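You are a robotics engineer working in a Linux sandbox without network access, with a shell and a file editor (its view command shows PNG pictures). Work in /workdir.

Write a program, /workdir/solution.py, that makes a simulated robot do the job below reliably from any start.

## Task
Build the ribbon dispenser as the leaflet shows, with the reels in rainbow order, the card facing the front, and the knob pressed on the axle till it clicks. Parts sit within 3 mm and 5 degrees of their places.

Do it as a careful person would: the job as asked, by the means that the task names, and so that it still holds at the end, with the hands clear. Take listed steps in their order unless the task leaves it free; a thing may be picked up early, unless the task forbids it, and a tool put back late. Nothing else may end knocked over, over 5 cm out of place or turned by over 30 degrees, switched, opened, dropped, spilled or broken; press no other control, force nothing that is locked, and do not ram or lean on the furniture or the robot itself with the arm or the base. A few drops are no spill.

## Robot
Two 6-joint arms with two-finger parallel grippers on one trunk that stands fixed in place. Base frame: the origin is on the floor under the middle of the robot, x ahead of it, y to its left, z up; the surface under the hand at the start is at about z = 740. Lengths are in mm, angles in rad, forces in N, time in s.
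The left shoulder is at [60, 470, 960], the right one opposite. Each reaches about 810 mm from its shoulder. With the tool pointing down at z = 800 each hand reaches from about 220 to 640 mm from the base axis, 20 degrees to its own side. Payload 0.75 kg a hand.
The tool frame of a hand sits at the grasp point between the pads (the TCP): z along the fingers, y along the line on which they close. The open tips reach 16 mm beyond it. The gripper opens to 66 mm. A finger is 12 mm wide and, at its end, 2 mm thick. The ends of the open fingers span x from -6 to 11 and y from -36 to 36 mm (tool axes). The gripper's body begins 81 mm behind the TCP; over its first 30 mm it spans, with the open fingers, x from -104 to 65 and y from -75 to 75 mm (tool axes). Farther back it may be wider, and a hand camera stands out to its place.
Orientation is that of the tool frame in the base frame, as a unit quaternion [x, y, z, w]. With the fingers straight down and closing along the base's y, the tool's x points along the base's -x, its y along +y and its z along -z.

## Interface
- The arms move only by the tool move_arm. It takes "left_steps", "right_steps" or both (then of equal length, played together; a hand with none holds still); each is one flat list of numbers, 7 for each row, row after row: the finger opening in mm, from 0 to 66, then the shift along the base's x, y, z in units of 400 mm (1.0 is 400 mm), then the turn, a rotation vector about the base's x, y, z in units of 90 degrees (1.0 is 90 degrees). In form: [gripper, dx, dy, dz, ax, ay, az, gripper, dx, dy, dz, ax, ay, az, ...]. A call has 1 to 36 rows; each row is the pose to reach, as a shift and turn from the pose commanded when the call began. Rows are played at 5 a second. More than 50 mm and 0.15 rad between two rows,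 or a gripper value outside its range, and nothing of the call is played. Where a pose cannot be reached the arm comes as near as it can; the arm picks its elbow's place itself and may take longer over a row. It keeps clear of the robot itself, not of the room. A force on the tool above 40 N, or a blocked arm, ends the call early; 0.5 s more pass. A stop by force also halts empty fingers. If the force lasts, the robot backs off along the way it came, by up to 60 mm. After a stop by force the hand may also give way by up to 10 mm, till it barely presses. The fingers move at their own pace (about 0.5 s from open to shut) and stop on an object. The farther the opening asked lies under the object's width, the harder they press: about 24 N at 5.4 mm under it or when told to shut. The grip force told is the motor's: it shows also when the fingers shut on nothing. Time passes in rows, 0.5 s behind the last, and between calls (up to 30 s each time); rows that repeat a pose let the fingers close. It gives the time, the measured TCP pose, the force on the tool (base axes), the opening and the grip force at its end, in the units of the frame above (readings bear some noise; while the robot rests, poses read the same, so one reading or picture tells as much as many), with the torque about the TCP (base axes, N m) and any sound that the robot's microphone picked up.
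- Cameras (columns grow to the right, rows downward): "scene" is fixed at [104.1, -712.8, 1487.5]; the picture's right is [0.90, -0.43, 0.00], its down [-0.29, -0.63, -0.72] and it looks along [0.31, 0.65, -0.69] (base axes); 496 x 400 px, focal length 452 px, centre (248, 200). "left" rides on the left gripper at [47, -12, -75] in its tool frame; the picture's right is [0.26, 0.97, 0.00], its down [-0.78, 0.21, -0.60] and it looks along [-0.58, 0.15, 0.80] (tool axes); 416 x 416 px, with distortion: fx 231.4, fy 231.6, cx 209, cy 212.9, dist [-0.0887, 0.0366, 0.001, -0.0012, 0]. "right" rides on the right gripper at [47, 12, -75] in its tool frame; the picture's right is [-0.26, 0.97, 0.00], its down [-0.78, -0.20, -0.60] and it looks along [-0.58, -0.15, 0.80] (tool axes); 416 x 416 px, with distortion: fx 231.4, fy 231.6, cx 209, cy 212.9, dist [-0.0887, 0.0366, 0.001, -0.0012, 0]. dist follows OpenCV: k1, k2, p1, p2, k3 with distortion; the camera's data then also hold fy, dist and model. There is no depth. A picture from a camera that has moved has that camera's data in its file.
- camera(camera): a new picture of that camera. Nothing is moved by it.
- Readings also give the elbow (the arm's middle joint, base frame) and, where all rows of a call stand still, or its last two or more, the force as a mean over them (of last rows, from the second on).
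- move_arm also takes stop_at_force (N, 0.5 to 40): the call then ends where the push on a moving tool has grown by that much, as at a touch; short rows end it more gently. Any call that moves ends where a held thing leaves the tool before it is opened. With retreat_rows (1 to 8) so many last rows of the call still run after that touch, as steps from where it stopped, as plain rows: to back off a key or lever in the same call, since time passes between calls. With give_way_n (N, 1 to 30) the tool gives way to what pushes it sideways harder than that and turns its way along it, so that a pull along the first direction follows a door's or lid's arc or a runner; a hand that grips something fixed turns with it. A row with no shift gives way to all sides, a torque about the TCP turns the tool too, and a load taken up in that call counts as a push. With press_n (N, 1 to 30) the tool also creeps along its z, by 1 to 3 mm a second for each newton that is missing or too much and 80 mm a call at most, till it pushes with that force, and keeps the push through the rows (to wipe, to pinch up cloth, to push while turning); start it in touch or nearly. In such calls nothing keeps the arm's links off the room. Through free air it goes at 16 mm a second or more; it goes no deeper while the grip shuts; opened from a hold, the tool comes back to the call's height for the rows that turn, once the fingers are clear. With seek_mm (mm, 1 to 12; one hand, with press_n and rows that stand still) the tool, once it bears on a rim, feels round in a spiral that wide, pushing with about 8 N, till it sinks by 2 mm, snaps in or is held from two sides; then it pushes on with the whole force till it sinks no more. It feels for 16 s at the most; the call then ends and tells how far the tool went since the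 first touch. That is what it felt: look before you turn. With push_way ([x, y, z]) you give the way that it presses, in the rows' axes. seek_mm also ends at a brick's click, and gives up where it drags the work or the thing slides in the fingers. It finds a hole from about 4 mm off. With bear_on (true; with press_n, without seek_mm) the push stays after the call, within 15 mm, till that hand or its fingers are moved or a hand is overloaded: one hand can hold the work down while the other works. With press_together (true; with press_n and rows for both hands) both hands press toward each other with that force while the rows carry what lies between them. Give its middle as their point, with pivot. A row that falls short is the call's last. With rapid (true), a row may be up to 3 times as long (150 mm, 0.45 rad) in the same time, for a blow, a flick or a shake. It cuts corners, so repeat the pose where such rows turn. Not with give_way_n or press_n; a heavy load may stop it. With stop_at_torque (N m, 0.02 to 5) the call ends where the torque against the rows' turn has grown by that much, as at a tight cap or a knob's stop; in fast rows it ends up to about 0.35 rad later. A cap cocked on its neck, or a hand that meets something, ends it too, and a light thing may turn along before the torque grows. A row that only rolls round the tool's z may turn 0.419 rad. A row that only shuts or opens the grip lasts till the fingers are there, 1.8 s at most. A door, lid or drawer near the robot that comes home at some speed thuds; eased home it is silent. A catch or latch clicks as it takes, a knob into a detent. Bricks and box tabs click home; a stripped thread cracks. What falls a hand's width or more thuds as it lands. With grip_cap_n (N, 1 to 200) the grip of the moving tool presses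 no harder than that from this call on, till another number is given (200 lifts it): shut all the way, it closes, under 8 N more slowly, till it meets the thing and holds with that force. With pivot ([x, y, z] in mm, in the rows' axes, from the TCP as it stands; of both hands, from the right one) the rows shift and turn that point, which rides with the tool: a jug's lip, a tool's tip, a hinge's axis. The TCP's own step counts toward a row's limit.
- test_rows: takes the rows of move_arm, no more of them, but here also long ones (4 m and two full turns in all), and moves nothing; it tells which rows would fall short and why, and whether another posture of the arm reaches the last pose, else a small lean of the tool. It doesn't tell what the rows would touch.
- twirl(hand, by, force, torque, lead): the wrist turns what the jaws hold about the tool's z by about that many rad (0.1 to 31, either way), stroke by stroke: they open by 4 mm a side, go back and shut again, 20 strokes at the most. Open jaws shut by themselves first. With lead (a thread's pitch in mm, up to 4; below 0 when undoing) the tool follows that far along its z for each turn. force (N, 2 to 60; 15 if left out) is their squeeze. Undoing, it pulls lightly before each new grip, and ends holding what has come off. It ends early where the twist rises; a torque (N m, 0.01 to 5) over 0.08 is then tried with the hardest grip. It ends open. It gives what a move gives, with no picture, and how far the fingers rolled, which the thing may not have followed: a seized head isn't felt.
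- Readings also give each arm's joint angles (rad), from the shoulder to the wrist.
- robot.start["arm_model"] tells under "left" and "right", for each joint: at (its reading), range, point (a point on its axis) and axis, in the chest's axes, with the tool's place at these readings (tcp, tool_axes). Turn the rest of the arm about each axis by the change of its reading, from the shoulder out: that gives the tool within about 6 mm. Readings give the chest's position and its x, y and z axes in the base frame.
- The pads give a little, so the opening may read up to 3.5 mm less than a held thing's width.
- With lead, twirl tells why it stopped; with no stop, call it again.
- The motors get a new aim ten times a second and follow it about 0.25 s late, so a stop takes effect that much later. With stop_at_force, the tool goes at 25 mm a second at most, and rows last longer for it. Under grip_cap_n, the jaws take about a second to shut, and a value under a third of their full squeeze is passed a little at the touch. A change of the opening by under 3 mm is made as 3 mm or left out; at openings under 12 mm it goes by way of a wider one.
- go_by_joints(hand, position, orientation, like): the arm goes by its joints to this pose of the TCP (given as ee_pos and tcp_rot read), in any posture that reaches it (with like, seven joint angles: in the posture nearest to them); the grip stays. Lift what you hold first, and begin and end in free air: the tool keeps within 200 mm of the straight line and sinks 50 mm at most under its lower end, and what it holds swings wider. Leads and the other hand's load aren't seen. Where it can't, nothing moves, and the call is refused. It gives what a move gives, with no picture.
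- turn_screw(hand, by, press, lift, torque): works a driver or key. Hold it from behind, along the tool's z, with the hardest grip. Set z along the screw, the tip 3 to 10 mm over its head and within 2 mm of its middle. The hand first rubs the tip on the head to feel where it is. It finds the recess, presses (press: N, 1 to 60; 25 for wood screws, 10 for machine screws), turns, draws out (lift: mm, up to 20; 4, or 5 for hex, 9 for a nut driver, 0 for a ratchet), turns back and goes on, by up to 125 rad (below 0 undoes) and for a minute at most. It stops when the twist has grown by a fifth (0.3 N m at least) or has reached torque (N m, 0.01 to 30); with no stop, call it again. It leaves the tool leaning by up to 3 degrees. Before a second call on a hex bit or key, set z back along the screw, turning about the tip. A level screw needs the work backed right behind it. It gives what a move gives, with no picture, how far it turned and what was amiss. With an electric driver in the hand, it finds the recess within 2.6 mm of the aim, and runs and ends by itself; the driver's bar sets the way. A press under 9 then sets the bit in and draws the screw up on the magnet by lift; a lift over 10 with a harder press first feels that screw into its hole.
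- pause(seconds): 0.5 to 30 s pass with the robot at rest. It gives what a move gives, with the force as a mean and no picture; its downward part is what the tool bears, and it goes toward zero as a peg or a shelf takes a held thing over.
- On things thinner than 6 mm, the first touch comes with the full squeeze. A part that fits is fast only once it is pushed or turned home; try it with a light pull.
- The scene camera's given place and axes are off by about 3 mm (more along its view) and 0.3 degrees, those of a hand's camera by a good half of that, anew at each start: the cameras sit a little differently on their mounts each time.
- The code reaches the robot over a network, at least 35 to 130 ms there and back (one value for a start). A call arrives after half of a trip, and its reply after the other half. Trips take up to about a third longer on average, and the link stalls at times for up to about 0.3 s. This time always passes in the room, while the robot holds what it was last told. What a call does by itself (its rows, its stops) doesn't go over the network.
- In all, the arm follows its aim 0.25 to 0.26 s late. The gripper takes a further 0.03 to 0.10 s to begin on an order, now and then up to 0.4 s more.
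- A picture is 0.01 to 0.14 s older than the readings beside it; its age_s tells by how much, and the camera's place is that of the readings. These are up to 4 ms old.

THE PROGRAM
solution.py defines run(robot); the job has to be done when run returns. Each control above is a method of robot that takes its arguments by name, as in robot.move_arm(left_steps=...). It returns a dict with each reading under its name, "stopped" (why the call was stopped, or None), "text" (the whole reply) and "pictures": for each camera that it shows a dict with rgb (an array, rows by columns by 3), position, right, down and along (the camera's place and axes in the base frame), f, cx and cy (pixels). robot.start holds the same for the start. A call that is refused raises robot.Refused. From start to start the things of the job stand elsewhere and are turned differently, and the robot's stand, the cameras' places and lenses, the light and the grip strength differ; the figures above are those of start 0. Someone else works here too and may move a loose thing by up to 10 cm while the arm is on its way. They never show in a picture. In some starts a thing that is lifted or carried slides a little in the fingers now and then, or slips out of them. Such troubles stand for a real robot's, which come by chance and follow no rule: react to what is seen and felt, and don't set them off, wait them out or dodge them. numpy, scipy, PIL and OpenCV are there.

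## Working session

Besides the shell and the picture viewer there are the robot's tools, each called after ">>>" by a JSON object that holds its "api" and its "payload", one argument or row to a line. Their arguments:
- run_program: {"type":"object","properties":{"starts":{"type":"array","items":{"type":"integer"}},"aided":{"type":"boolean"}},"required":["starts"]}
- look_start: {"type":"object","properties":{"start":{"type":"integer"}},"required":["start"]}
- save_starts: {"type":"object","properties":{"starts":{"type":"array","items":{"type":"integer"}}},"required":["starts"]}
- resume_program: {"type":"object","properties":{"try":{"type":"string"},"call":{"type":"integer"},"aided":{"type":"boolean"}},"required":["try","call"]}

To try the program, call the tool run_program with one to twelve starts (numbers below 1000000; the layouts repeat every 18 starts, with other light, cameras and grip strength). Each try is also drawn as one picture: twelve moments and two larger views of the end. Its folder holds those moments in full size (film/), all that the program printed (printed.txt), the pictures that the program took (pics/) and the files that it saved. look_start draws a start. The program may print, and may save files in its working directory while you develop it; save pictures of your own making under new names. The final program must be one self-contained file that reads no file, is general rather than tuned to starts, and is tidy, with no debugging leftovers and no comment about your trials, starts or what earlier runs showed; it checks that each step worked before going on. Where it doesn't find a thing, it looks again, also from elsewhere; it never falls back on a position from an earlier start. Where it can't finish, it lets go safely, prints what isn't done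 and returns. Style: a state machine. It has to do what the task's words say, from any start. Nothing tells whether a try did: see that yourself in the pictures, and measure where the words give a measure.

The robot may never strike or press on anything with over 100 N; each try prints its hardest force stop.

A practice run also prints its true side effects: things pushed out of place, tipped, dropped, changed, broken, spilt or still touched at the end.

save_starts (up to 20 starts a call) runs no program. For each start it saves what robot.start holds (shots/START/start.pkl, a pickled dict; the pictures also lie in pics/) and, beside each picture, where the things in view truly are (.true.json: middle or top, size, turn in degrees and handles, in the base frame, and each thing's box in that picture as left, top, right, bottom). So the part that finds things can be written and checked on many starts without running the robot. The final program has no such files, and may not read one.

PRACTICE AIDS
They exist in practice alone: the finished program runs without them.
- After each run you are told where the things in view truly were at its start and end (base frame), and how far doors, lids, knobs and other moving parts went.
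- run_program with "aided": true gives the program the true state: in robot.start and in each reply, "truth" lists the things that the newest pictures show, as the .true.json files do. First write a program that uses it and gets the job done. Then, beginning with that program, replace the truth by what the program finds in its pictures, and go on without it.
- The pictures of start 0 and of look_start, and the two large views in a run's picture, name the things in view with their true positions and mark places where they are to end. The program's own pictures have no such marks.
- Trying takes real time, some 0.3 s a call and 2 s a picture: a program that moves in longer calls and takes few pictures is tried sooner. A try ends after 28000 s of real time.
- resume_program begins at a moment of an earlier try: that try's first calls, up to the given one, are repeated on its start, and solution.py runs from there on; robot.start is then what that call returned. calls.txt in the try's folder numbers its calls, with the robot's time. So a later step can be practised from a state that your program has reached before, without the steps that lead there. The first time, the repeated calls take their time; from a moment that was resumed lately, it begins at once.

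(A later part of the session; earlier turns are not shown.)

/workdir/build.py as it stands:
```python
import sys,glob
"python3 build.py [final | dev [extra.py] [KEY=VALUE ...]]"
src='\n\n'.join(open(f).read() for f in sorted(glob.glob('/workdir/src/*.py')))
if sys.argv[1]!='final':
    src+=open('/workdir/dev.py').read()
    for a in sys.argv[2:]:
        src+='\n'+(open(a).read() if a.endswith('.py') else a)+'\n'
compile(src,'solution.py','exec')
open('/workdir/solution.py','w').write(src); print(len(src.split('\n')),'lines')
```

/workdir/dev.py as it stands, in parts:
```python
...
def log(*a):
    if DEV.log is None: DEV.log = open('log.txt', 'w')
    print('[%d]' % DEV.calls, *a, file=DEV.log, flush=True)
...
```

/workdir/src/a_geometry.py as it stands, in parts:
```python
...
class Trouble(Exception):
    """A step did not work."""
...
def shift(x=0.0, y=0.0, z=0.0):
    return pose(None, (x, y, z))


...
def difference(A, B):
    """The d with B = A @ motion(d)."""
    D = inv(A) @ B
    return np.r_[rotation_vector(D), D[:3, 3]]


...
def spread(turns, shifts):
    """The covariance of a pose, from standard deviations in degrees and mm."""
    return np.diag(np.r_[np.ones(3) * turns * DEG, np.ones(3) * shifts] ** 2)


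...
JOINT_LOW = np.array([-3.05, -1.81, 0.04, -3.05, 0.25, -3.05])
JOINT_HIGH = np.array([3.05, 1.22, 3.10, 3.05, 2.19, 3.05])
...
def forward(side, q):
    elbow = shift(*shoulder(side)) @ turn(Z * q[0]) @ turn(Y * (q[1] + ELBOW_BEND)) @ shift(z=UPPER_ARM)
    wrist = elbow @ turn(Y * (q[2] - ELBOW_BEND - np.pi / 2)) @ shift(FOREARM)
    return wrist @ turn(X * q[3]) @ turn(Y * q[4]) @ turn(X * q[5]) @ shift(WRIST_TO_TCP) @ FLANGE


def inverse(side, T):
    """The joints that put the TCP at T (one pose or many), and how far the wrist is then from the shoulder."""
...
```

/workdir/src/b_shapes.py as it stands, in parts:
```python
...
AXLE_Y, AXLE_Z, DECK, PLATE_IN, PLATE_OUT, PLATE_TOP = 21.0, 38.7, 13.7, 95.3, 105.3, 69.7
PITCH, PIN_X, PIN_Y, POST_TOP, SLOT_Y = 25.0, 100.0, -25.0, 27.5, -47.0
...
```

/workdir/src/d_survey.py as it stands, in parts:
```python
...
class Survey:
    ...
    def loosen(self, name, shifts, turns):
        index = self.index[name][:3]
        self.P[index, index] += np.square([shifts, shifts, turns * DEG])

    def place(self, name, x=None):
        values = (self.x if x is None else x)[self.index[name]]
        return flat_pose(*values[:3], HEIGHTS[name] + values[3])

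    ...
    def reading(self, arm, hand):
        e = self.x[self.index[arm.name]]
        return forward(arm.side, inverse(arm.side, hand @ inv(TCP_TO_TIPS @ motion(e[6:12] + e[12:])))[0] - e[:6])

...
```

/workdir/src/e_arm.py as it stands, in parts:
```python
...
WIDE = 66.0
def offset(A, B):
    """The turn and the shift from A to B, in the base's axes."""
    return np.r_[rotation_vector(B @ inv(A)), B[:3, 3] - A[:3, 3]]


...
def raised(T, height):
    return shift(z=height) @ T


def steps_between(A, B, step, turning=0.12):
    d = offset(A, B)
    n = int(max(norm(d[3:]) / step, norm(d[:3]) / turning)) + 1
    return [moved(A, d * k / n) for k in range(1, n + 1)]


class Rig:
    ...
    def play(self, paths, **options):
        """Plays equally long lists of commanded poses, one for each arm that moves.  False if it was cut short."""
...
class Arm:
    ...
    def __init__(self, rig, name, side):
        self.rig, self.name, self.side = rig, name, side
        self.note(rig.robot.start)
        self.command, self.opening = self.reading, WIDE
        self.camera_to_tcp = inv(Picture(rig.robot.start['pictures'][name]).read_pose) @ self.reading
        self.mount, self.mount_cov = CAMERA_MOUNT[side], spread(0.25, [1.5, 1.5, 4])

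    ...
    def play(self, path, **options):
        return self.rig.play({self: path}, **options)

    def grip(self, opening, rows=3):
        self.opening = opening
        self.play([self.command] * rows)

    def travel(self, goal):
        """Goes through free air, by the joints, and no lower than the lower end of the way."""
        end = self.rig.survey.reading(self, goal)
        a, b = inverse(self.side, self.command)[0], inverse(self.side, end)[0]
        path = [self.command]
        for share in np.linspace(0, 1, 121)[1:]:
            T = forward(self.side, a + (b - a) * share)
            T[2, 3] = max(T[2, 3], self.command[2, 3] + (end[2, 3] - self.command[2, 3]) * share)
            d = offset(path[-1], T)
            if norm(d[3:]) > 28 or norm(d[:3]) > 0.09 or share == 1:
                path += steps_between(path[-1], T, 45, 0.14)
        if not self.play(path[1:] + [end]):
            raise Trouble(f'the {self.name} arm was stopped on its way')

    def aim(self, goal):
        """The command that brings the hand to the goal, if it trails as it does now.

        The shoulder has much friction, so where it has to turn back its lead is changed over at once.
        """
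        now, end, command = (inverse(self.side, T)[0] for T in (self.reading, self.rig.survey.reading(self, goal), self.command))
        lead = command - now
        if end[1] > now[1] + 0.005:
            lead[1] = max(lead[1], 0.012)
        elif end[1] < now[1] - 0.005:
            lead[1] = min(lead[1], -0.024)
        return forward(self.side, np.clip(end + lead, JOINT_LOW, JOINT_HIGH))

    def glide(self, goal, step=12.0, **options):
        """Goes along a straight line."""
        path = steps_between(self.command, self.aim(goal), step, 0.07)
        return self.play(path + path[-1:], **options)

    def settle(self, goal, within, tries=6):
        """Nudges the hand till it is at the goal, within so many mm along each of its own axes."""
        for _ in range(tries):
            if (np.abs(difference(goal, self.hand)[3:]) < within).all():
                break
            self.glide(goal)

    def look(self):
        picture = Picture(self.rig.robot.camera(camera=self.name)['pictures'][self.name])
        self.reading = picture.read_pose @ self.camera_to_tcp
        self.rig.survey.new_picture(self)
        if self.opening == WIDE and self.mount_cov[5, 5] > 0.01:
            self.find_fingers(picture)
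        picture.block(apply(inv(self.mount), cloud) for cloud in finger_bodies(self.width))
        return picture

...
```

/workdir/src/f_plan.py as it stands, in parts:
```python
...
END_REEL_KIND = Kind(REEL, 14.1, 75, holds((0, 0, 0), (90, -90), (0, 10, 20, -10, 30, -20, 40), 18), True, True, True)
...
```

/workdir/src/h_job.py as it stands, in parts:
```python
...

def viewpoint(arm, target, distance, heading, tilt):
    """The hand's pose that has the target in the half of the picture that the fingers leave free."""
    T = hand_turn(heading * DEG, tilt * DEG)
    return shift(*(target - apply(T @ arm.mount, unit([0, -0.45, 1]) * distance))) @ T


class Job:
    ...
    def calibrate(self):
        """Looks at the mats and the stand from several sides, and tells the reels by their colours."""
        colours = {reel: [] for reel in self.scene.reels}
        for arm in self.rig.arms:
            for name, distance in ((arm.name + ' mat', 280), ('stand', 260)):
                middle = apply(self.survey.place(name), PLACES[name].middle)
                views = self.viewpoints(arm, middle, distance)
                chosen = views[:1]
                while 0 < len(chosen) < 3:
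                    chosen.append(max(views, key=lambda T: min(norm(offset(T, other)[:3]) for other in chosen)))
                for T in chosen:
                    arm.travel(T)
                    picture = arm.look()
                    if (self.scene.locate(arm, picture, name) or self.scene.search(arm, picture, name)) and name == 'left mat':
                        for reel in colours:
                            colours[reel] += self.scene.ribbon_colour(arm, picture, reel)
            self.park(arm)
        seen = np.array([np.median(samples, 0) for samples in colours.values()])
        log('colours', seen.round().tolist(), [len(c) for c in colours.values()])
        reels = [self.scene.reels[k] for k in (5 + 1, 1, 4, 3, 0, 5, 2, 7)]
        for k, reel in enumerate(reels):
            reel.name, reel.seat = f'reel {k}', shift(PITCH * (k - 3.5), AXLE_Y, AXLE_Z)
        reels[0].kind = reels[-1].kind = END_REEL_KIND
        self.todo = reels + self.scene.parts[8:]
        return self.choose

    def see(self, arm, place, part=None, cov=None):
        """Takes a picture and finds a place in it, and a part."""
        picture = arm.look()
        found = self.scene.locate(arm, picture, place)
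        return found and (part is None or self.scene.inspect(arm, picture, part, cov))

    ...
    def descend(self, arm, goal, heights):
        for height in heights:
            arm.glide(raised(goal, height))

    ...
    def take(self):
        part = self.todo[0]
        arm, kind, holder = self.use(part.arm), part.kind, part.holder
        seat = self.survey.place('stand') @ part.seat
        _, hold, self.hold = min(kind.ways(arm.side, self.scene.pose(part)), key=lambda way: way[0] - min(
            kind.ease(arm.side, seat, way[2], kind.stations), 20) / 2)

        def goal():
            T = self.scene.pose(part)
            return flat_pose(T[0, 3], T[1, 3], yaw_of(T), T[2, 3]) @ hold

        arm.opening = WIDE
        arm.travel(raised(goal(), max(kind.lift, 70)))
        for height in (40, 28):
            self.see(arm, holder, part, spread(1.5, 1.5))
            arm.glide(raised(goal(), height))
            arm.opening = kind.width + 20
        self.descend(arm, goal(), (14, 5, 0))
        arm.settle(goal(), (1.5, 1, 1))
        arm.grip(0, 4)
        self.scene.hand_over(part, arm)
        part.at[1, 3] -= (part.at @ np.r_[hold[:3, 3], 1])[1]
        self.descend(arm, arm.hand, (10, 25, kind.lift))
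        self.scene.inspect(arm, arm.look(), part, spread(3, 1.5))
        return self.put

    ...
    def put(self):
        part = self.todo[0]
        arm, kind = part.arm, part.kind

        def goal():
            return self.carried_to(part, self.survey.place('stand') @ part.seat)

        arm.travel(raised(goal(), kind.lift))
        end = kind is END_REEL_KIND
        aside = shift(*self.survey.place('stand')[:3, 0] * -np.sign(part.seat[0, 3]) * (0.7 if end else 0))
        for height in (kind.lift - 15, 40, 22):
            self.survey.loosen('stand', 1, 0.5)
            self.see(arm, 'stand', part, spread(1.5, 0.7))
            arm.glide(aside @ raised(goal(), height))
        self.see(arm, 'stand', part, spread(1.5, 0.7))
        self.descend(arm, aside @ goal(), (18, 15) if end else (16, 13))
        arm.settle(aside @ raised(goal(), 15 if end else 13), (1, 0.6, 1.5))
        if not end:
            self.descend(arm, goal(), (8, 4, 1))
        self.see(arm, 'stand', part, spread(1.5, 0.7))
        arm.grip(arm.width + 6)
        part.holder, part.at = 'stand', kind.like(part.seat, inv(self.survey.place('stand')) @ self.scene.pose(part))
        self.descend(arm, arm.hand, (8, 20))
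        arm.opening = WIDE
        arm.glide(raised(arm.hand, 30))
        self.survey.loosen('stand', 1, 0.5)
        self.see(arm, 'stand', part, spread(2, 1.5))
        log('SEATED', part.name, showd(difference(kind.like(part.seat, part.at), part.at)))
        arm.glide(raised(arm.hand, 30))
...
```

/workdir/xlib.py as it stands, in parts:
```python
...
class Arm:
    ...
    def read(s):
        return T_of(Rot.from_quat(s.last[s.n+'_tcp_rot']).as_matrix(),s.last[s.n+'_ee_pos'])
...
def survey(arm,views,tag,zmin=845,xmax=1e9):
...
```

View /workdir/tmp/m.png

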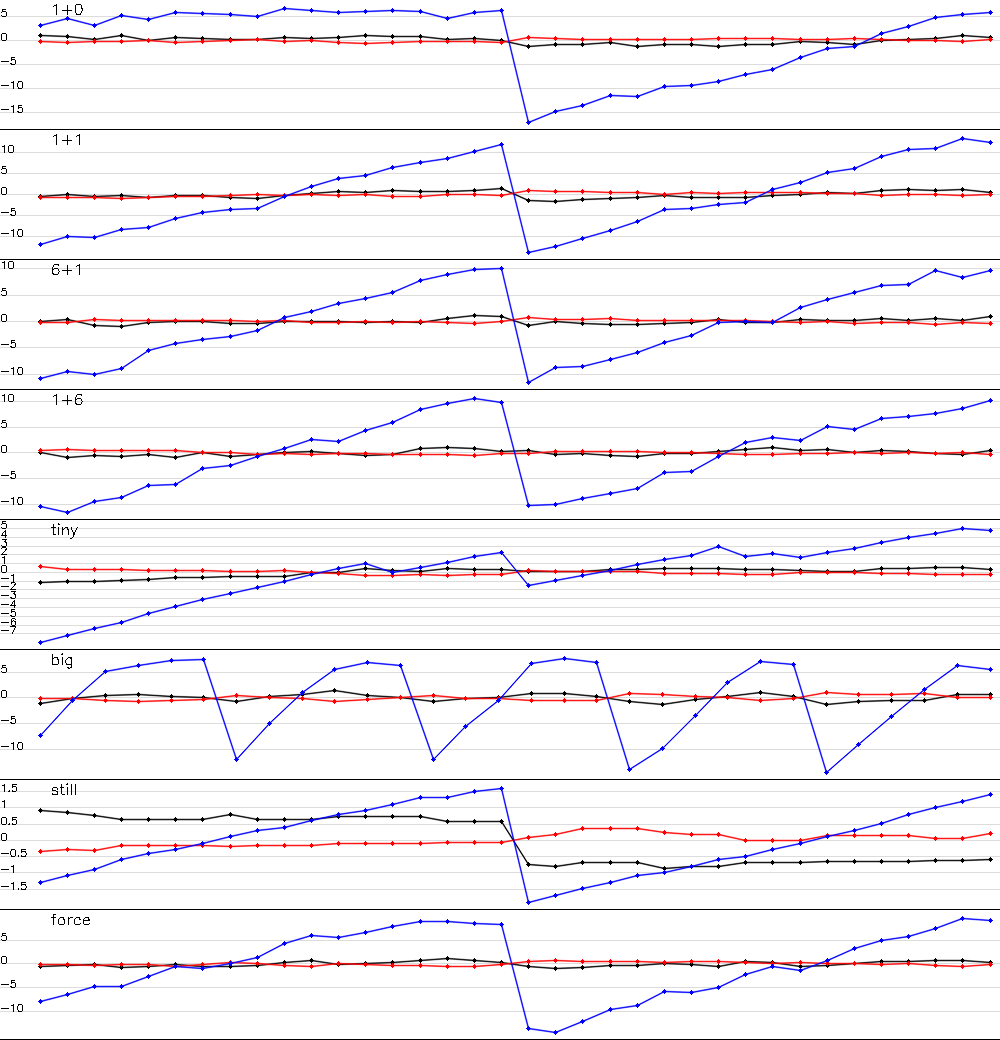

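```bash
cd /workdir && python3 - <<'EOF'
s=open('src/e_arm.py').read()
old=s[s.index('    def aim(self, goal):'):s.index('    def look(self):')]
new='''    def aim(self, goal):
        """The command that brings the hand to the goal, given how far the joints have trailed of late.

        The shoulder has much friction, so where it has to turn back its lead is changed over at once.
        """
        now, end = (inverse(self.side, T)[0] for T in (self.reading, self.rig.survey.reading(self, goal)))
        if end[1] > now[1] + 0.005:
            self.lead[1] = max(self.lead[1], 0.013)
        elif end[1] < now[1] - 0.005:
            self.lead[1] = min(self.lead[1], -0.024)
        return forward(self.side, np.clip(end + self.lead, JOINT_LOW, JOINT_HIGH))

    def learn(self, share):
        self.lead += share * (inverse(self.side, self.command)[0] - inverse(self.side, self.reading)[0] - self.lead)

    def glide(self, goal, step=12.0, **options):
        """Goes along a straight line.  After a short move much of the miss is chance, and counts by half."""
        length = norm(offset(self.hand, goal)[3:])
        path = steps_between(self.command, self.aim(goal), step, 0.07)
        whole = self.play(path + path[-1:], **options)
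        self.learn(min(0.45 + length / 40, 1) if whole else 1)
        return whole

    def settle(self, goal, within, tries=10):
        """Nudges the hand till it is at the goal, within so many mm along each of its own axes."""
        for _ in range(tries):
            if (np.abs(difference(goal, self.hand)[3:]) < within).all():
                break
            self.glide(goal)

'''
s=s.replace(old,new)
s=s.replace("self.command, self.opening = self.reading, WIDE","self.command, self.lead, self.opening = self.reading, np.zeros(6), WIDE")
s=s.replace('''        if not self.play(path[1:] + [end]):
''','''        whole = self.play(path[1:] + [end])
        self.learn(1)
        if not whole:
''')
open('src/e_arm.py','w').write(s)

s=open('src/h_job.py').read()
old=s[s.index("        seen = np.array([np.median"):s.index("        reels[0].kind = ")]
new='''        if not all(colours.values()):
            raise Trouble('not all reels were seen')
        seen = hues([np.median(samples, 0) for samples in colours.values()])
        order = linear_sum_assignment(norm(hues(list(RAINBOW.values()))[:, None] - seen, axis=2) ** 2)[1]
        reels = [self.scene.reels[k] for k in order]
        for k, (colour, reel) in enumerate(zip(RAINBOW, reels)):
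            reel.name, reel.seat = f'{colour} reel', shift(PITCH * (k - 3.5), AXLE_Y, AXLE_Z)
'''
s=s.replace(old,new)
s=s.replace('''def viewpoint(arm''','''RAINBOW = {'red': (161, 51, 52), 'orange': (207, 115, 44), 'yellow': (224, 173, 60), 'green': (64, 102, 49),
           'teal': (66, 143, 140), 'blue': (56, 85, 145), 'purple': (104, 65, 123), 'pink': (190, 110, 130)}


def hues(colours):
    """Colours without their brightness, and without the cast that they have in common."""
    logs = np.log(np.array(colours, float) + 8)
    logs -= logs.mean(1, keepdims=True)
    return logs - logs.mean(0)


def viewpoint(arm''',1)
old=s[s.index("        end = kind is END_REEL_KIND"):s.index("        arm.grip(arm.width + 6)")]
new='''        end = kind is END_REEL_KIND
        aside = shift(*self.survey.place('stand')[:3, 0] * -np.sign(part.seat[0, 3]) * (0.7 if end else 0))
        for height in (kind.lift - 15, 55, 40, 26):
            self.survey.loosen('stand', 1, 0.5)
            self.see(arm, 'stand', part, spread(1.5, 0.7))
            arm.glide(aside @ raised(goal(), height))
        self.see(arm, 'stand', part, spread(1.5, 0.7))
        self.descend(arm, aside @ goal(), (22, 18, 15) if end else (22, 19, 16, 13.5))
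        arm.settle(aside @ raised(goal(), 15 if end else 13.5), (0.8, 0.6, 1.5))
        if not end:
            self.descend(arm, goal(), (9, 5, 1))
        self.see(arm, 'stand', part, spread(1.5, 0.7))
'''
s=s.replace(old,new)
s=s.replace("self.descend(arm, goal(), (14, 5, 0))","self.descend(arm, goal(), (16, 8, 3, 0))").replace("arm.settle(goal(), (1.5, 1, 1))","arm.settle(goal(), (2, 1, 1.2))")
open('src/h_job.py','w').write(s)
EOF
python3 build.py dev "STOP=lambda j,s: s=='choose' and len(j.todo)<=4"
```

```text
1326 lines
```

>>> {"api": "run_program", "payload": {
  "starts": [9]
}}

```text
start 9: the program ran to its end; ended at 816 s after 721 calls; force stops 6, the hardest at 41 N; side effects: none; picture: runs/012_start9/film.png
truly, at the start (base frame, mm): ribbon stand middle [484.0, -16.0, 776.0], turned 57.0 degrees; ribbon reel middle [533.0, 289.0, 772.0], turned -179.0 degrees; ribbon reel middle [439.0, 227.0, 772.0], turned -179.0 degrees; ribbon reel middle [535.0, 169.0, 772.0], turned -179.0 degrees; ribbon reel middle [437.0, 347.0, 772.0], turned -179.0 degrees; ribbon reel middle [440.0, 167.0, 772.0], turned -179.0 degrees; ribbon reel middle [534.0, 229.0, 772.0], turned -179.0 degrees; ribbon reel middle [438.0, 287.0, 772.0], turned -179.0 degrees; ribbon reel middle [532.0, 349.0, 772.0], turned -179.0 degrees; plywood divider middle [530.0, -214.0, 782.0], turned 2.0 degrees; plywood divider middle [531.0, -252.0, 782.0], turned 2.0 degrees; plywood divider middle [532.0, -290.0, 782.0], turned 2.0 degrees; plywood divider middle [533.0, -328.0, 782.0], turned 2.0 degrees; plywood divider middle [534.0, -366.0, 782.0], turned 2.0 degrees; plywood divider middle [535.0, -404.0, 782.0], turned 2.0 degrees; plywood divider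 middle [536.0, -442.0, 782.0], turned 2.0 degrees
truly, at the end (base frame, mm): ribbon stand middle [384.0, -66.0, 776.0], turned -89.0 degrees; ribbon reel middle [533.0, 289.0, 773.0], turned -179.0 degrees; ribbon reel middle [403.0, 1.0, 781.0], turned -122.0 degrees; ribbon reel middle [406.0, -18.0, 783.0], turned -133.0 degrees; ribbon reel middle [395.0, -94.0, 772.0], turned 103.0 degrees; ribbon reel middle [456.0, -69.0, 756.0], turned -115.0 degrees; ribbon reel middle [515.0, -134.0, 747.0], turned 115.0 degrees; ribbon reel middle [407.0, -127.0, 780.0], turned -179.0 degrees; ribbon reel middle [408.0, -153.0, 781.0], turned -178.0 degrees; plywood divider middle [403.0, 22.0, 795.0], turned -179.0 degrees; plywood divider middle [315.0, 64.0, 741.0], turned 144.0 degrees; plywood divider middle [408.0, -38.0, 793.0], turned 0.0 degrees; plywood divider middle [565.0, -274.0, 757.0], turned -64.0 degrees; plywood divider middle [547.0, -342.0, 782.0], turned 5.0 degrees; plywood divider middle [517.0, -458.0, 747.0], turned -69.0 degrees; axle rod middle [454.0, -313.0, 763.0], turned 5.0 degrees
calls 721 sim 816 s, real 404 s
```

```bash
cd /workdir && grep -E "SEATED|REPLY|drag|Trace" runs/012_start9/log.txt | cut -c1-170; grep "fit " runs/012_start9/log.txt | awk '$5<0.7' | cut -c1-140 | head -20
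```

```text
[78] SEATED red reel [0. 0. 0.] r[ 0.  0. -0.]
[116] SEATED orange reel [-0.3  0.4  0.1] r[ 0.  -0.1  0.1]
[154] SEATED yellow reel [ 0.2 -1.   0.1] r[-0.  -0.3 -0.2]
[198] SEATED green reel [-0.  0.  0.] r[ 0. -0. -0.]
[238] REPLY move_arm stopped in row 2 (left hand): the force on the tool passed its limit at 40 N (the readings are from after the stop); the commanded pose is now the me
[239] REPLY move_arm None | stops so far: 1, the hardest at 40 N
[240] REPLY move_arm None | stops so far: 1, the hardest at 40 N
[242] REPLY move_arm None | stops so far: 1, the hardest at 40 N
[243] REPLY move_arm None | stops so far: 1, the hardest at 40 N
[244] REPLY move_arm None | stops so far: 1, the hardest at 40 N
[245] REPLY move_arm None | stops so far: 1, the hardest at 40 N
[246] SEATED teal reel [ 0. -0.  0.] r[-0.  0.  0.]
[247] REPLY move_arm None | stops so far: 1, the hardest at 40 N
[248] REPLY move_arm None | stops so far: 1, the hardest at 40 N
[250] REPLY move_arm None | stops so far: 1, the hardest at 40 N
[252] REPLY move_arm None | stops so far: 1, the hardest at 40 N
[253] REPLY move_arm None | stops so far: 1, the hardest at 40 N
[254] REPLY move_arm None | stops so far: 1, the hardest at 40 N
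[255] REPLY move_arm None | stops so far: 1, the hardest at 40 N
[256] REPLY move_arm None | stops so far: 1, the hardest at 40 N
[257] REPLY move_arm None | stops so far: 1, the hardest at 40 N
[258] REPLY move_arm None | stops so far: 1, the hardest at 40 N
[259] REPLY move_arm None | stops so far: 1, the hardest at 40 N
[260] REPLY move_arm None | stops so far: 1, the hardest at 40 N
[261] REPLY move_arm None | stops so far: 1, the hardest at 40 N
[262] REPLY move_arm None | stops so far: 1, the hardest at 40 N
[263] REPLY move_arm None | stops so far: 1, the hardest at 40 N
[264] REPLY move_arm None | stops so far: 1, the hardest at 40 N
[265] REPLY move_arm None | stops so far: 1, the hardest at 40 N
[266] REPLY move_arm None | stops so far: 1, the hardest at 40 N
[267] REPLY move_arm None | stops so far: 1, the hardest at 40 N
[268] REPLY move_arm None | stops so far: 1, the hardest at 40 N
[269] REPLY move_arm None | stops so far: 1, the hardest at 40 N
[270] REPLY move_arm None | stops so far: 1, the hardest at 40 N
[272] REPLY move_arm None | stops so far: 1, the hardest at 40 N
[274] REPLY move_arm None | stops so far: 1, the hardest at 40 N
[276] REPLY move_arm None | stops so far: 1, the hardest at 40 N
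[278] REPLY move_arm None | stops so far: 1, the hardest at 40 N
[280] REPLY move_arm None | stops so far: 1, the hardest at 40 N
[282] REPLY move_arm None | stops so far: 1, the hardest at 40 N
[283] REPLY move_arm None | stops so far: 1, the hardest at 40 N
[284] REPLY move_arm None | stops so far: 1, the hardest at 40 N
[285] REPLY move_arm None | stops so far: 1, the hardest at 40 N
[286] REPLY move_arm None | stops so far: 1, the hardest at 40 N
[287] REPLY move_arm None | stops so far: 1, the hardest at 40 N
[288] REPLY move_arm None | stops so far: 1, the hardest at 40 N
[289] REPLY move_arm None | stops so far: 1, the hardest at 40 N
[290] REPLY move_arm None | stops so far: 1, the hardest at 40 N
[291] REPLY move_arm None | stops so far: 1, the hardest at 40 N
[292] REPLY move_arm None | stops so far: 1, the hardest at 40 N
[293] REPLY move_arm None | stops so far: 1, the hardest at 40 N
[294] REPLY move_arm None | stops so far: 1, the hardest at 40 N
[295] REPLY move_arm None | stops so far: 1, the hardest at 40 N
[296] REPLY move_arm None | stops so far: 1, the hardest at 40 N
[297] REPLY move_arm None | stops so far: 1, the hardest at 40 N
[298] REPLY move_arm None | stops so far: 1, the hardest at 40 N
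[300] REPLY move_arm None | stops so far: 1, the hardest at 40 N
[301] REPLY move_arm None | stops so far: 1, the hardest at 40 N
[302] REPLY move_arm None | stops so far: 1, the hardest at 40 N
[303] REPLY move_arm None | stops so far: 1, the hardest at 40 N
[304] SEATED blue reel [ 0. -0.  0.] r[ 0.  0. -0.]
[305] REPLY move_arm None | stops so far: 1, the hardest at 40 N
[306] REPLY move_arm None | stops so far: 1, the hardest at 40 N
[308] REPLY move_arm None | stops so far: 1, the hardest at 40 N
[310] REPLY move_arm None | stops so far: 1, the hardest at 40 N
[311] REPLY move_arm None | stops so far: 1, the hardest at 40 N
[312] REPLY move_arm None | stops so far: 1, the hardest at 40 N
[313] REPLY move_arm None | stops so far: 1, the hardest at 40 N
[314] REPLY move_arm None | stops so far: 1, the hardest at 40 N
[315] REPLY move_arm None | stops so far: 1, the hardest at 40 N
[316] REPLY move_arm None | stops so far: 1, the hardest at 40 N
[317] REPLY move_arm None | stops so far: 1, the hardest at 40 N
[318] REPLY move_arm None | stops so far: 1, the hardest at 40 N
[320] REPLY move_arm None | stops so far: 1, the hardest at 40 N
[322] REPLY move_arm None | stops so far: 1, the hardest at 40 N
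[324] REPLY move_arm None | stops so far: 1, the hardest at 40 N
[326] REPLY move_arm None | stops so far: 1, the hardest at 40 N
[328] REPLY move_arm None | stops so far: 1, the hardest at 40 N
[330] REPLY move_arm None | stops so far: 1, the hardest at 40 N
[331] REPLY move_arm None | stops so far: 1, the hardest at 40 N
[332] REPLY move_arm None | stops so far: 1, the hardest at 40 N
[333] REPLY move_arm None | stops so far: 1, the hardest at 40 N
[334] REPLY move_arm None | stops so far: 1, the hardest at 40 N
[335] REPLY move_arm None | stops so far: 1, the hardest at 40 N
[336] REPLY move_arm None | stops so far: 1, the hardest at 40 N
[338] REPLY move_arm None | stops so far: 1, the hardest at 40 N
[339] REPLY move_arm None | stops so far: 1, the hardest at 40 N
[340] REPLY move_arm None | stops so far: 1, the hardest at 40 N
[341] REPLY move_arm None | stops so far: 1, the hardest at 40 N
[342] SEATED purple reel [-0.3  1.1 -0.3] r[-0.  -0.   0.2]
[343] REPLY move_arm None | stops so far: 1, the hardest at 40 N
[344] REPLY move_arm None | stops so far: 1, the hardest at 40 N
[346] REPLY move_arm None | stops so far: 1, the hardest at 40 N
[348] REPLY move_arm None | stops so far: 1, the hardest at 40 N
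[349] REPLY move_arm None | stops so far: 1, the hardest at 40 N
[350] REPLY move_arm None | stops so far: 1, the hardest at 40 N
[351] REPLY move_arm None | stops so far: 1, the hardest at 40 N
[352] REPLY move_arm None | stops so far: 1, the hardest at 40 N
[353] REPLY move_arm None | stops so far: 1, the hardest at 40 N
[354] REPLY move_arm None | stops so far: 1, the hardest at 40 N
[355] REPLY move_arm None | stops so far: 1, the hardest at 40 N
[356] REPLY move_arm None | stops so far: 1, the hardest at 40 N
[358] REPLY move_arm None | stops so far: 1, the hardest at 40 N
[360] REPLY move_arm None | stops so far: 1, the hardest at 40 N
[362] REPLY move_arm None | stops so far: 1, the hardest at 40 N
[364] REPLY move_arm None | stops so far: 1, the hardest at 40 N
[366] REPLY move_arm None | stops so far: 1, the hardest at 40 N
[368] REPLY move_arm None | stops so far: 1, the hardest at 40 N
[369] REPLY move_arm None | stops so far: 1, the hardest at 40 N
[370] REPLY move_arm None | stops so far: 1, the hardest at 40 N
[371] REPLY move_arm None | stops so far: 1, the hardest at 40 N
[372] REPLY move_arm None | stops so far: 1, the hardest at 40 N
[373] REPLY move_arm None | stops so far: 1, the hardest at 40 N
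[374] REPLY move_arm None | stops so far: 1, the hardest at 40 N
[375] REPLY move_arm None | stops so far: 1, the hardest at 40 N
[376] REPLY move_arm None | stops so far: 1, the hardest at 40 N
[378] REPLY move_arm None | stops so far: 1, the hardest at 40 N
[379] REPLY move_arm None | stops so far: 1, the hardest at 40 N
[380] REPLY move_arm None | stops so far: 1, the hardest at 40 N
[381] REPLY move_arm None | stops so far: 1, the hardest at 40 N
[382] SEATED pink reel [-0.9 -0.7 -0.2] r[-0.   1.1  1.6]
[383] REPLY move_arm None | stops so far: 1, the hardest at 40 N
[384] REPLY move_arm None | stops so far: 1, the hardest at 40 N
[385] REPLY move_arm None | stops so far: 1, the hardest at 40 N
[387] REPLY move_arm None | stops so far: 1, the hardest at 40 N
[389] REPLY move_arm None | stops so far: 1, the hardest at 40 N
[390] REPLY move_arm None | stops so far: 1, the hardest at 40 N
[391] REPLY move_arm None | stops so far: 1, the hardest at 40 N
[392] REPLY move_arm None | stops so far: 1, the hardest at 40 N
[393] REPLY move_arm None | stops so far: 1, the hardest at 40 N
[394] REPLY move_arm None | stops so far: 1, the hardest at 40 N
[395] REPLY move_arm None | stops so far: 1, the hardest at 40 N
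[396] REPLY move_arm None | stops so far: 1, the hardest at 40 N
[397] REPLY move_arm None | stops so far: 1, the hardest at 40 N
[399] REPLY move_arm None | stops so far: 1, the hardest at 40 N
[401] REPLY move_arm None | stops so far: 1, the hardest at 40 N
[403] REPLY move_arm None | stops so far: 1, the hardest at 40 N
[405] REPLY move_arm None | stops so far: 1, the hardest at 40 N
[407] REPLY move_arm None | stops so far: 1, the hardest at 40 N
[409] REPLY move_arm None | stops so far: 1, the hardest at 40 N
[410] REPLY move_arm None | stops so far: 1, the hardest at 40 N
[411] REPLY move_arm None | stops so far: 1, the hardest at 40 N
[412] REPLY move_arm None | stops so far: 1, the hardest at 40 N
[413] REPLY move_arm None | stops so far: 1, the hardest at 40 N
[414] REPLY move_arm None | stops so far: 1, the hardest at 40 N
[415] REPLY move_arm None | stops so far: 1, the hardest at 40 N
[416] REPLY move_arm None | stops so far: 1, the hardest at 40 N
[417] REPLY move_arm None | stops so far: 1, the hardest at 40 N
[418] REPLY move_arm None | stops so far: 1, the hardest at 40 N
[419] REPLY move_arm None | stops so far: 1, the hardest at 40 N
[420] REPLY move_arm None | stops so far: 1, the hardest at 40 N
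[421] REPLY move_arm None | stops so far: 1, the hardest at 40 N
[422] REPLY move_arm None | stops so far: 1, the hardest at 40 N
[424] REPLY move_arm None | stops so far: 1, the hardest at 40 N
[425] REPLY move_arm None | stops so far: 1, the hardest at 40 N
[426] REPLY move_arm None | stops so far: 1, the hardest at 40 N
[427] REPLY move_arm None | stops so far: 1, the hardest at 40 N
[428] SEATED divider 1 [0. 0. 0.] r[0. 0. 0.]
[429] REPLY move_arm None | stops so far: 1, the hardest at 40 N
[430] REPLY move_arm None | stops so far: 1, the hardest at 40 N
[432] REPLY move_arm None | stops so far: 1, the hardest at 40 N
[434] REPLY move_arm None | stops so far: 1, the hardest at 40 N
[435] REPLY move_arm None | stops so far: 1, the hardest at 40 N
[436] REPLY move_arm None | stops so far: 1, the hardest at 40 N
[437] REPLY move_arm None | stops so far: 1, the hardest at 40 N
[438] REPLY move_arm None | stops so far: 1, the hardest at 40 N
[439] REPLY move_arm None | stops so far: 1, the hardest at 40 N
[440] REPLY move_arm None | stops so far: 1, the hardest at 40 N
[441] REPLY move_arm None | stops so far: 1, the hardest at 40 N
[442] REPLY move_arm None | stops so far: 1, the hardest at 40 N
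[444] REPLY move_arm None | stops so far: 1, the hardest at 40 N
[446] REPLY move_arm None | stops so far: 1, the hardest at 40 N
[448] REPLY move_arm None | stops so far: 1, the hardest at 40 N
[450] REPLY move_arm None | stops so far: 1, the hardest at 40 N
[452] REPLY move_arm None | stops so far: 1, the hardest at 40 N
[454] REPLY move_arm None | stops so far: 1, the hardest at 40 N
[455] REPLY move_arm None | stops so far: 1, the hardest at 40 N
[456] REPLY move_arm stopped in row 3 (right hand): the force on the tool passed its limit at 40 N (the readings are from after the stop); the commanded pose is now the m
[457] REPLY move_arm None | stops so far: 2, the hardest at 40 N
[458] REPLY move_arm None | stops so far: 2, the hardest at 40 N
[459] REPLY move_arm None | stops so far: 2, the hardest at 40 N
[460] REPLY move_arm None | stops so far: 2, the hardest at 40 N
[461] REPLY move_arm stopped in row 3 (right hand): the force on the tool passed its limit at 40 N (the readings are from after the stop); the commanded pose is now the m
[462] REPLY move_arm None | stops so far: 3, the hardest at 40 N
[463] REPLY move_arm None | stops so far: 3, the hardest at 40 N
[464] REPLY move_arm None | stops so far: 3, the hardest at 40 N
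[465] REPLY move_arm None | stops so far: 3, the hardest at 40 N
[466] REPLY move_arm stopped in row 3 (right hand): the force on the tool passed its limit at 41 N (the readings are from after the stop); the commanded pose is now the m
[467] REPLY move_arm None | stops so far: 4, the hardest at 41 N
[468] REPLY move_arm None | stops so far: 4, the hardest at 41 N
[469] REPLY move_arm stopped in row 4 (right hand): the force on the tool passed its limit at 40 N (the readings are from after the stop); the commanded pose is now the m
[470] REPLY move_arm None | stops so far: 5, the hardest at 41 N
[472] REPLY move_arm None | stops so far: 5, the hardest at 41 N
[473] REPLY move_arm None | stops so far: 5, the hardest at 41 N
[474] REPLY move_arm None | stops so far: 5, the hardest at 41 N
[475] REPLY move_arm None | stops so far: 5, the hardest at 41 N
[476] SEATED divider 2 [0. 0. 0.] r[0. 0. 0.]
[477] REPLY move_arm None | stops so far: 5, the hardest at 41 N
[477] ===== drag_stand divider 3 t=548 real 258
[478] REPLY move_arm None | stops so far: 5, the hardest at 41 N
[480] REPLY move_arm None | stops so far: 5, the hardest at 41 N
[482] REPLY move_arm None | stops so far: 5, the hardest at 41 N
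[483] REPLY move_arm None | stops so far: 5, the hardest at 41 N
[484] REPLY move_arm None | stops so far: 5, the hardest at 41 N
[485] REPLY move_arm None | stops so far: 5, the hardest at 41 N
[486] REPLY move_arm None | stops so far: 5, the hardest at 41 N
[487] REPLY move_arm None | stops so far: 5, the hardest at 41 N
[489] REPLY move_arm None | stops so far: 5, the hardest at 41 N
[490] REPLY move_arm None | stops so far: 5, the hardest at 41 N
[491] REPLY move_arm None | stops so far: 5, the hardest at 41 N
[492] REPLY move_arm None | stops so far: 5, the hardest at 41 N
[493] REPLY move_arm None | stops so far: 5, the hardest at 41 N
[494] REPLY move_arm None | stops so far: 5, the hardest at 41 N
[495] REPLY move_arm None | stops so far: 5, the hardest at 41 N
[496] REPLY move_arm None | stops so far: 5, the hardest at 41 N
[497] REPLY move_arm None | stops so far: 5, the hardest at 41 N
[498] REPLY move_arm None | stops so far: 5, the hardest at 41 N
[499] REPLY move_arm None | stops so far: 5, the hardest at 41 N
[500] REPLY move_arm None | stops so far: 5, the hardest at 41 N
[501] REPLY move_arm None | stops so far: 5, the hardest at 41 N
[502] REPLY move_arm None | stops so far: 5, the hardest at 41 N
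[503] REPLY move_arm None | stops so far: 5, the hardest at 41 N
[504] REPLY move_arm None | stops so far: 5, the hardest at 41 N
[505] REPLY move_arm None | stops so far: 5, the hardest at 41 N
[506] REPLY move_arm None | stops so far: 5, the hardest at 41 N
[507] REPLY move_arm None | stops so far: 5, the hardest at 41 N
[508] REPLY move_arm None | stops so far: 5, the hardest at 41 N
[509] REPLY move_arm None | stops so far: 5, the hardest at 41 N
[511] REPLY move_arm None | stops so far: 5, the hardest at 41 N
[513] REPLY move_arm None | stops so far: 5, the hardest at 41 N
[515] REPLY move_arm None | stops so far: 5, the hardest at 41 N
[516] REPLY move_arm None | stops so far: 5, the hardest at 41 N
[517] REPLY move_arm None | stops so far: 5, the hardest at 41 N
[518] REPLY move_arm None | stops so far: 5, the hardest at 41 N
[519] REPLY move_arm None | stops so far: 5, the hardest at 41 N
[520] REPLY move_arm None | stops so far: 5, the hardest at 41 N
[521] REPLY move_arm None | stops so far: 5, the hardest at 41 N
[522] REPLY move_arm None | stops so far: 5, the hardest at 41 N
[523] REPLY move_arm None | stops so far: 5, the hardest at 41 N
[525] REPLY move_arm None | stops so far: 5, the hardest at 41 N
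[527] REPLY move_arm None | stops so far: 5, the hardest at 41 N
[529] REPLY move_arm None | stops so far: 5, the hardest at 41 N
[531] REPLY move_arm None | stops so far: 5, the hardest at 41 N
[533] REPLY move_arm None | stops so far: 5, the hardest at 41 N
[535] REPLY move_arm None | stops so far: 5, the hardest at 41 N
[536] REPLY move_arm None | stops so far: 5, the hardest at 41 N
[537] REPLY move_arm None | stops so far: 5, the hardest at 41 N
[538] REPLY move_arm None | stops so far: 5, the hardest at 41 N
[539] REPLY move_arm None | stops so far: 5, the hardest at 41 N
[540] REPLY move_arm None | stops so far: 5, the hardest at 41 N
[541] REPLY move_arm None | stops so far: 5, the hardest at 41 N
[542] REPLY move_arm None | stops so far: 5, the hardest at 41 N
[543] REPLY move_arm None | stops so far: 5, the hardest at 41 N
[544] REPLY move_arm None | stops so far: 5, the hardest at 41 N
[545] REPLY move_arm None | stops so far: 5, the hardest at 41 N
[546] REPLY move_arm None | stops so far: 5, the hardest at 41 N
[547] REPLY move_arm None | stops so far: 5, the hardest at 41 N
[548] REPLY move_arm None | stops so far: 5, the hardest at 41 N
[549] REPLY move_arm None | stops so far: 5, the hardest at 41 N
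[550] REPLY move_arm None | stops so far: 5, the hardest at 41 N
[551] REPLY move_arm None | stops so far: 5, the hardest at 41 N
[553] REPLY move_arm stopped in row 1 (right hand): the force on the tool passed its limit at 40 N (the readings are from after the stop); the commanded pose is now the m
[554] REPLY move_arm stopped in row 3 (right hand): the held thing left the tool; the commanded pose is now the measured one | stops so far: 6, the hardest at 41 N / stop
[555] REPLY move_arm None | stops so far: 6, the hardest at 41 N
[556] REPLY move_arm None | stops so far: 6, the hardest at 41 N
[557] SEATED divider 3 [0. 0. 0.] r[0. 0. 0.]
[558] REPLY move_arm None | stops so far: 6, the hardest at 41 N
[559] REPLY move_arm None | stops so far: 6, the hardest at 41 N
[561] REPLY move_arm None | stops so far: 6, the hardest at 41 N
[563] REPLY move_arm None | stops so far: 6, the hardest at 41 N
[564] REPLY move_arm None | stops so far: 6, the hardest at 41 N
[565] REPLY move_arm None | stops so far: 6, the hardest at 41 N
[566] REPLY move_arm None | stops so far: 6, the hardest at 41 N
[567] REPLY move_arm None | stops so far: 6, the hardest at 41 N
[568] REPLY move_arm None | stops so far: 6, the hardest at 41 N
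[569] REPLY move_arm None | stops so far: 6, the hardest at 41 N
[570] REPLY move_arm None | stops so far: 6, the hardest at 41 N
[571] REPLY move_arm None | stops so far: 6, the hardest at 41 N
[573] REPLY move_arm None | stops so far: 6, the hardest at 41 N
[575] REPLY move_arm None | stops so far: 6, the hardest at 41 N
[577] REPLY move_arm None | stops so far: 6, the hardest at 41 N
[579] REPLY move_arm None | stops so far: 6, the hardest at 41 N
[581] REPLY move_arm None | stops so far: 6, the hardest at 41 N
[583] REPLY move_arm None | stops so far: 6, the hardest at 41 N
[584] REPLY move_arm None | stops so far: 6, the hardest at 41 N
[585] REPLY move_arm None | stops so far: 6, the hardest at 41 N
[586] REPLY move_arm None | stops so far: 6, the hardest at 41 N
[587] REPLY move_arm None | stops so far: 6, the hardest at 41 N
[588] REPLY move_arm None | stops so far: 6, the hardest at 41 N
[589] REPLY move_arm None | stops so far: 6, the hardest at 41 N
[590] REPLY move_arm None | stops so far: 6, the hardest at 41 N
[591] REPLY move_arm None | stops so far: 6, the hardest at 41 N
[592] REPLY move_arm stopped in row 2 (right hand): the held thing left the tool; the commanded pose is now the measured one | stops so far: 6, the hardest at 41 N / stop
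[593] REPLY move_arm None | stops so far: 6, the hardest at 41 N
[594] REPLY move_arm None | stops so far: 6, the hardest at 41 N
[595] REPLY move_arm None | stops so far: 6, the hardest at 41 N
[596] REPLY move_arm None | stops so far: 6, the hardest at 41 N
[597] REPLY move_arm None | stops so far: 6, the hardest at 41 N
[598] REPLY move_arm None | stops so far: 6, the hardest at 41 N
[599] REPLY move_arm None | stops so far: 6, the hardest at 41 N
[601] REPLY move_arm None | stops so far: 6, the hardest at 41 N
[602] REPLY move_arm None | stops so far: 6, the hardest at 41 N
[603] REPLY move_arm None | stops so far: 6, the hardest at 41 N
[604] REPLY move_arm None | stops so far: 6, the hardest at 41 N
[605] SEATED divider 4 [0. 0. 0.] r[0. 0. 0.]
[606] REPLY move_arm None | stops so far: 6, the hardest at 41 N
[607] REPLY move_arm None | stops so far: 6, the hardest at 41 N
[609] REPLY move_arm None | stops so far: 6, the hardest at 41 N
[611] REPLY move_arm None | stops so far: 6, the hardest at 41 N
[612] REPLY move_arm None | stops so far: 6, the hardest at 41 N
[613] REPLY move_arm None | stops so far: 6, the hardest at 41 N
[614] REPLY move_arm None | stops so far: 6, the hardest at 41 N
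[615] REPLY move_arm None | stops so far: 6, the hardest at 41 N
[616] REPLY move_arm None | stops so far: 6, the hardest at 41 N
[617] REPLY move_arm None | stops so far: 6, the hardest at 41 N
[618] REPLY move_arm None | stops so far: 6, the hardest at 41 N
[619] REPLY move_arm None | stops so far: 6, the hardest at 41 N
[621] REPLY move_arm None | stops so far: 6, the hardest at 41 N
[623] REPLY move_arm None | stops so far: 6, the hardest at 41 N
[625] REPLY move_arm None | stops so far: 6, the hardest at 41 N
[627] REPLY move_arm None | stops so far: 6, the hardest at 41 N
[629] REPLY move_arm None | stops so far: 6, the hardest at 41 N
[631] REPLY move_arm None | stops so far: 6, the hardest at 41 N
[632] REPLY move_arm None | stops so far: 6, the hardest at 41 N
[633] REPLY move_arm None | stops so far: 6, the hardest at 41 N
[634] REPLY move_arm None | stops so far: 6, the hardest at 41 N
[635] REPLY move_arm None | stops so far: 6, the hardest at 41 N
[636] REPLY move_arm None | stops so far: 6, the hardest at 41 N
[637] REPLY move_arm None | stops so far: 6, the hardest at 41 N
[639] REPLY move_arm None | stops so far: 6, the hardest at 41 N
[640] REPLY move_arm None | stops so far: 6, the hardest at 41 N
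[641] REPLY move_arm None | stops so far: 6, the hardest at 41 N
[642] REPLY move_arm None | stops so far: 6, the hardest at 41 N
[643] SEATED divider 5 [0. 0. 0.] r[0. 0. 0.]
[644] REPLY move_arm None | stops so far: 6, the hardest at 41 N
[645] REPLY move_arm None | stops so far: 6, the hardest at 41 N
[647] REPLY move_arm None | stops so far: 6, the hardest at 41 N
[649] REPLY move_arm None | stops so far: 6, the hardest at 41 N
[650] REPLY move_arm None | stops so far: 6, the hardest at 41 N
[651] REPLY move_arm None | stops so far: 6, the hardest at 41 N
[652] REPLY move_arm None | stops so far: 6, the hardest at 41 N
[653] REPLY move_arm None | stops so far: 6, the hardest at 41 N
[654] REPLY move_arm None | stops so far: 6, the hardest at 41 N
[655] REPLY move_arm None | stops so far: 6, the hardest at 41 N
[656] REPLY move_arm None | stops so far: 6, the hardest at 41 N
[657] REPLY move_arm None | stops so far: 6, the hardest at 41 N
[658] REPLY move_arm None | stops so far: 6, the hardest at 41 N
[660] REPLY move_arm None | stops so far: 6, the hardest at 41 N
[662] REPLY move_arm None | stops so far: 6, the hardest at 41 N
[664] REPLY move_arm None | stops so far: 6, the hardest at 41 N
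[666] REPLY move_arm None | stops so far: 6, the hardest at 41 N
[668] REPLY move_arm None | stops so far: 6, the hardest at 41 N
[670] REPLY move_arm None | stops so far: 6, the hardest at 41 N
[671] REPLY move_arm None | stops so far: 6, the hardest at 41 N
[672] REPLY move_arm None | stops so far: 6, the hardest at 41 N
[673] REPLY move_arm None | stops so far: 6, the hardest at 41 N
[674] REPLY move_arm None | stops so far: 6, the hardest at 41 N
[675] REPLY move_arm None | stops so far: 6, the hardest at 41 N
[676] REPLY move_arm None | stops so far: 6, the hardest at 41 N
[678] REPLY move_arm None | stops so far: 6, the hardest at 41 N
[679] REPLY move_arm None | stops so far: 6, the hardest at 41 N
[680] REPLY move_arm None | stops so far: 6, the hardest at 41 N
[681] REPLY move_arm None | stops so far: 6, the hardest at 41 N
[682] SEATED divider 6 [0. 0. 0.] r[0. 0. 0.]
[683] REPLY move_arm None | stops so far: 6, the hardest at 41 N
[684] REPLY move_arm None | stops so far: 6, the hardest at 41 N
[686] REPLY move_arm None | stops so far: 6, the hardest at 41 N
[688] REPLY move_arm None | stops so far: 6, the hardest at 41 N
[689] REPLY move_arm None | stops so far: 6, the hardest at 41 N
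[690] REPLY move_arm None | stops so far: 6, the hardest at 41 N
[691] REPLY move_arm None | stops so far: 6, the hardest at 41 N
[692] REPLY move_arm None | stops so far: 6, the hardest at 41 N
[693] REPLY move_arm None | stops so far: 6, the hardest at 41 N
[694] REPLY move_arm None | stops so far: 6, the hardest at 41 N
[695] REPLY move_arm None | stops so far: 6, the hardest at 41 N
[696] REPLY move_arm None | stops so far: 6, the hardest at 41 N
[698] REPLY move_arm None | stops so far: 6, the hardest at 41 N
[700] REPLY move_arm None | stops so far: 6, the hardest at 41 N
[702] REPLY move_arm None | stops so far: 6, the hardest at 41 N
[704] REPLY move_arm None | stops so far: 6, the hardest at 41 N
[706] REPLY move_arm None | stops so far: 6, the hardest at 41 N
[708] REPLY move_arm None | stops so far: 6, the hardest at 41 N
[709] REPLY move_arm None | stops so far: 6, the hardest at 41 N
[710] REPLY move_arm None | stops so far: 6, the hardest at 41 N
[711] REPLY move_arm None | stops so far: 6, the hardest at 41 N
[712] REPLY move_arm None | stops so far: 6, the hardest at 41 N
[713] REPLY move_arm None | stops so far: 6, the hardest at 41 N
[714] REPLY move_arm None | stops so far: 6, the hardest at 41 N
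[716] REPLY move_arm None | stops so far: 6, the hardest at 41 N
[717] REPLY move_arm None | stops so far: 6, the hardest at 41 N
[718] REPLY move_arm None | stops so far: 6, the hardest at 41 N
[719] REPLY move_arm None | stops so far: 6, the hardest at 41 N
[720] SEATED divider 7 [0. 0. 0.] r[0. 0. 0.]
[721] REPLY move_arm None | stops so far: 6, the hardest at 41 N
[54]   fit REEL score 0.43 n 56 moved [ 1.6  0.1 -0.1] r[0.  2.4 0.4] sd [0.8 0.9 1.5] r[3.  1.2 1.6] 0.15s
[56]   fit REEL score 0.11 n 57 moved [ 2.2 -0.3 -0. ] r[0. 1. 4.] sd [0.5 0.5 0.7] r[1.5 1.3 1.1] 0.17s
[58]   fit REEL score 0.16 n 56 moved [ 1.6 -0.1 -0. ] r[0.  1.6 2.7] sd [0.5 0.4 0.7] r[1.5 1.  1.1] 0.15s
[60]   fit REEL score 0.06 n 54 moved [ 0.4  0.2 -0. ] r[0.  0.6 0.7] sd [0.5 0.6 0.7] r[1.5 1.3 1.2] 0.15s
[62]   fit REEL score 0.17 n 55 moved [ 0.4 -0.3 -0. ] r[-0.   0.9  0.5] sd [0.5 0.3 0.7] r[1.5 0.9 1.1] 0.14s
[64]   fit REEL score 0.35 n 46 moved [ 0.1 -0.2 -0. ] r[ 0.1  0.3 -0.4] sd [0.3 0.5 0.7] r[1.5 1.  0.8] 0.11s
[73]   fit REEL score 0.44 n 32 moved [ 0.9  0.9 -0. ] r[0.  1.1 1.1] sd [0.4 0.4 0.7] r[1.5 0.7 1. ] 0.13s
[78]   fit REEL score 0.58 n 18 moved [ 0.7  0.3 -0.4] r[ 0.1  2.2 -1.9] sd [0.6 0.3 1.2] r[2.  1.3 1.1] 0.14s
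[198]   fit REEL score 0.46 n 37 moved [8.  0.8 0.6] r[0.  4.4 3.1] sd [0.6 0.4 1.3] r[2.  1.3 1.1] 0.11s
[241]   fit REEL score 0.60 n 63 moved [-0.7  0.1  0.3] r[-0.   1.1  0.7] sd [0.2 0.5 0.5] r[1.5 0.5 0.6] 0.14s
[246]   fit REEL score 0.47 n 69 moved [-4.8  1.1  0.7] r[-0.1  2.4 -4.9] sd [0.2 0.4 1.2] r[2.  0.6 0.5] 0.20s
[299]   fit STAND score 0.50 n 819 moved [-1.8  1.2 -0.7] r[0.  0.1 0.1] sd [0.2 0.2 0.3] r[0.1 0.1 0.1] 0.20s
[304]   fit REEL score 0.36 n 34 moved [0.  1.1 0.1] r[ 0.   1.3 -1. ] sd [0.5 0.4 1.1] r[2.  1.1 1.1] 0.12s
[423]   fit DIVIDER score 0.67 n 48 moved [ 0.1 -0.2 -0.1] r[-0.  -0.9  0.3] sd [0.2 0.3 0.7] r[0.6 0.3 0.5] 0.12s
[428]   fit DIVIDER score 0.60 n 73 moved [-3.3  1.4  1.1] r[-2.2 -1.6 -1.6] sd [0.8 0.5 1.4] r[0.8 0.9 1.2] 0.10s
[471]   fit DIVIDER score 0.67 n 55 moved [ 2.2 -0.4 -0. ] r[ 0.2 -2.9  4.9] sd [0.4 0.5 0.7] r[1.1 0.4 1. ] 0.08s
[476]   fit STAND score 0.63 n 782 moved [ 0.2 -0.3 -0.1] r[0. 0. 0.] sd [0.3 0.1 0.3] r[0.1 0.1 0.1] 0.22s
[552]   fit STAND score 0.64 n 385 moved [0.4 0.2 0.1] r[-0. -0. -0.] sd [0.2 0.1 0.2] r[0.1 0.1 0.1] 0.18s
[557]   fit DIVIDER score 0.40 n 70 moved [-2.9  2.3  0.7] r[-0.5 -2.  -1.8] sd [0.8 0.5 1.4] r[0.7 0.7 1.5] 0.10s
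[560]   fit RIGHT_MAT score 0.69 n 919 moved [ 0.3 -0.5 -0. ] r[-0.1 -0.   0. ] sd [0.1 0.2 0.3] r[0.1 0.1 0.1] 0.18s
```

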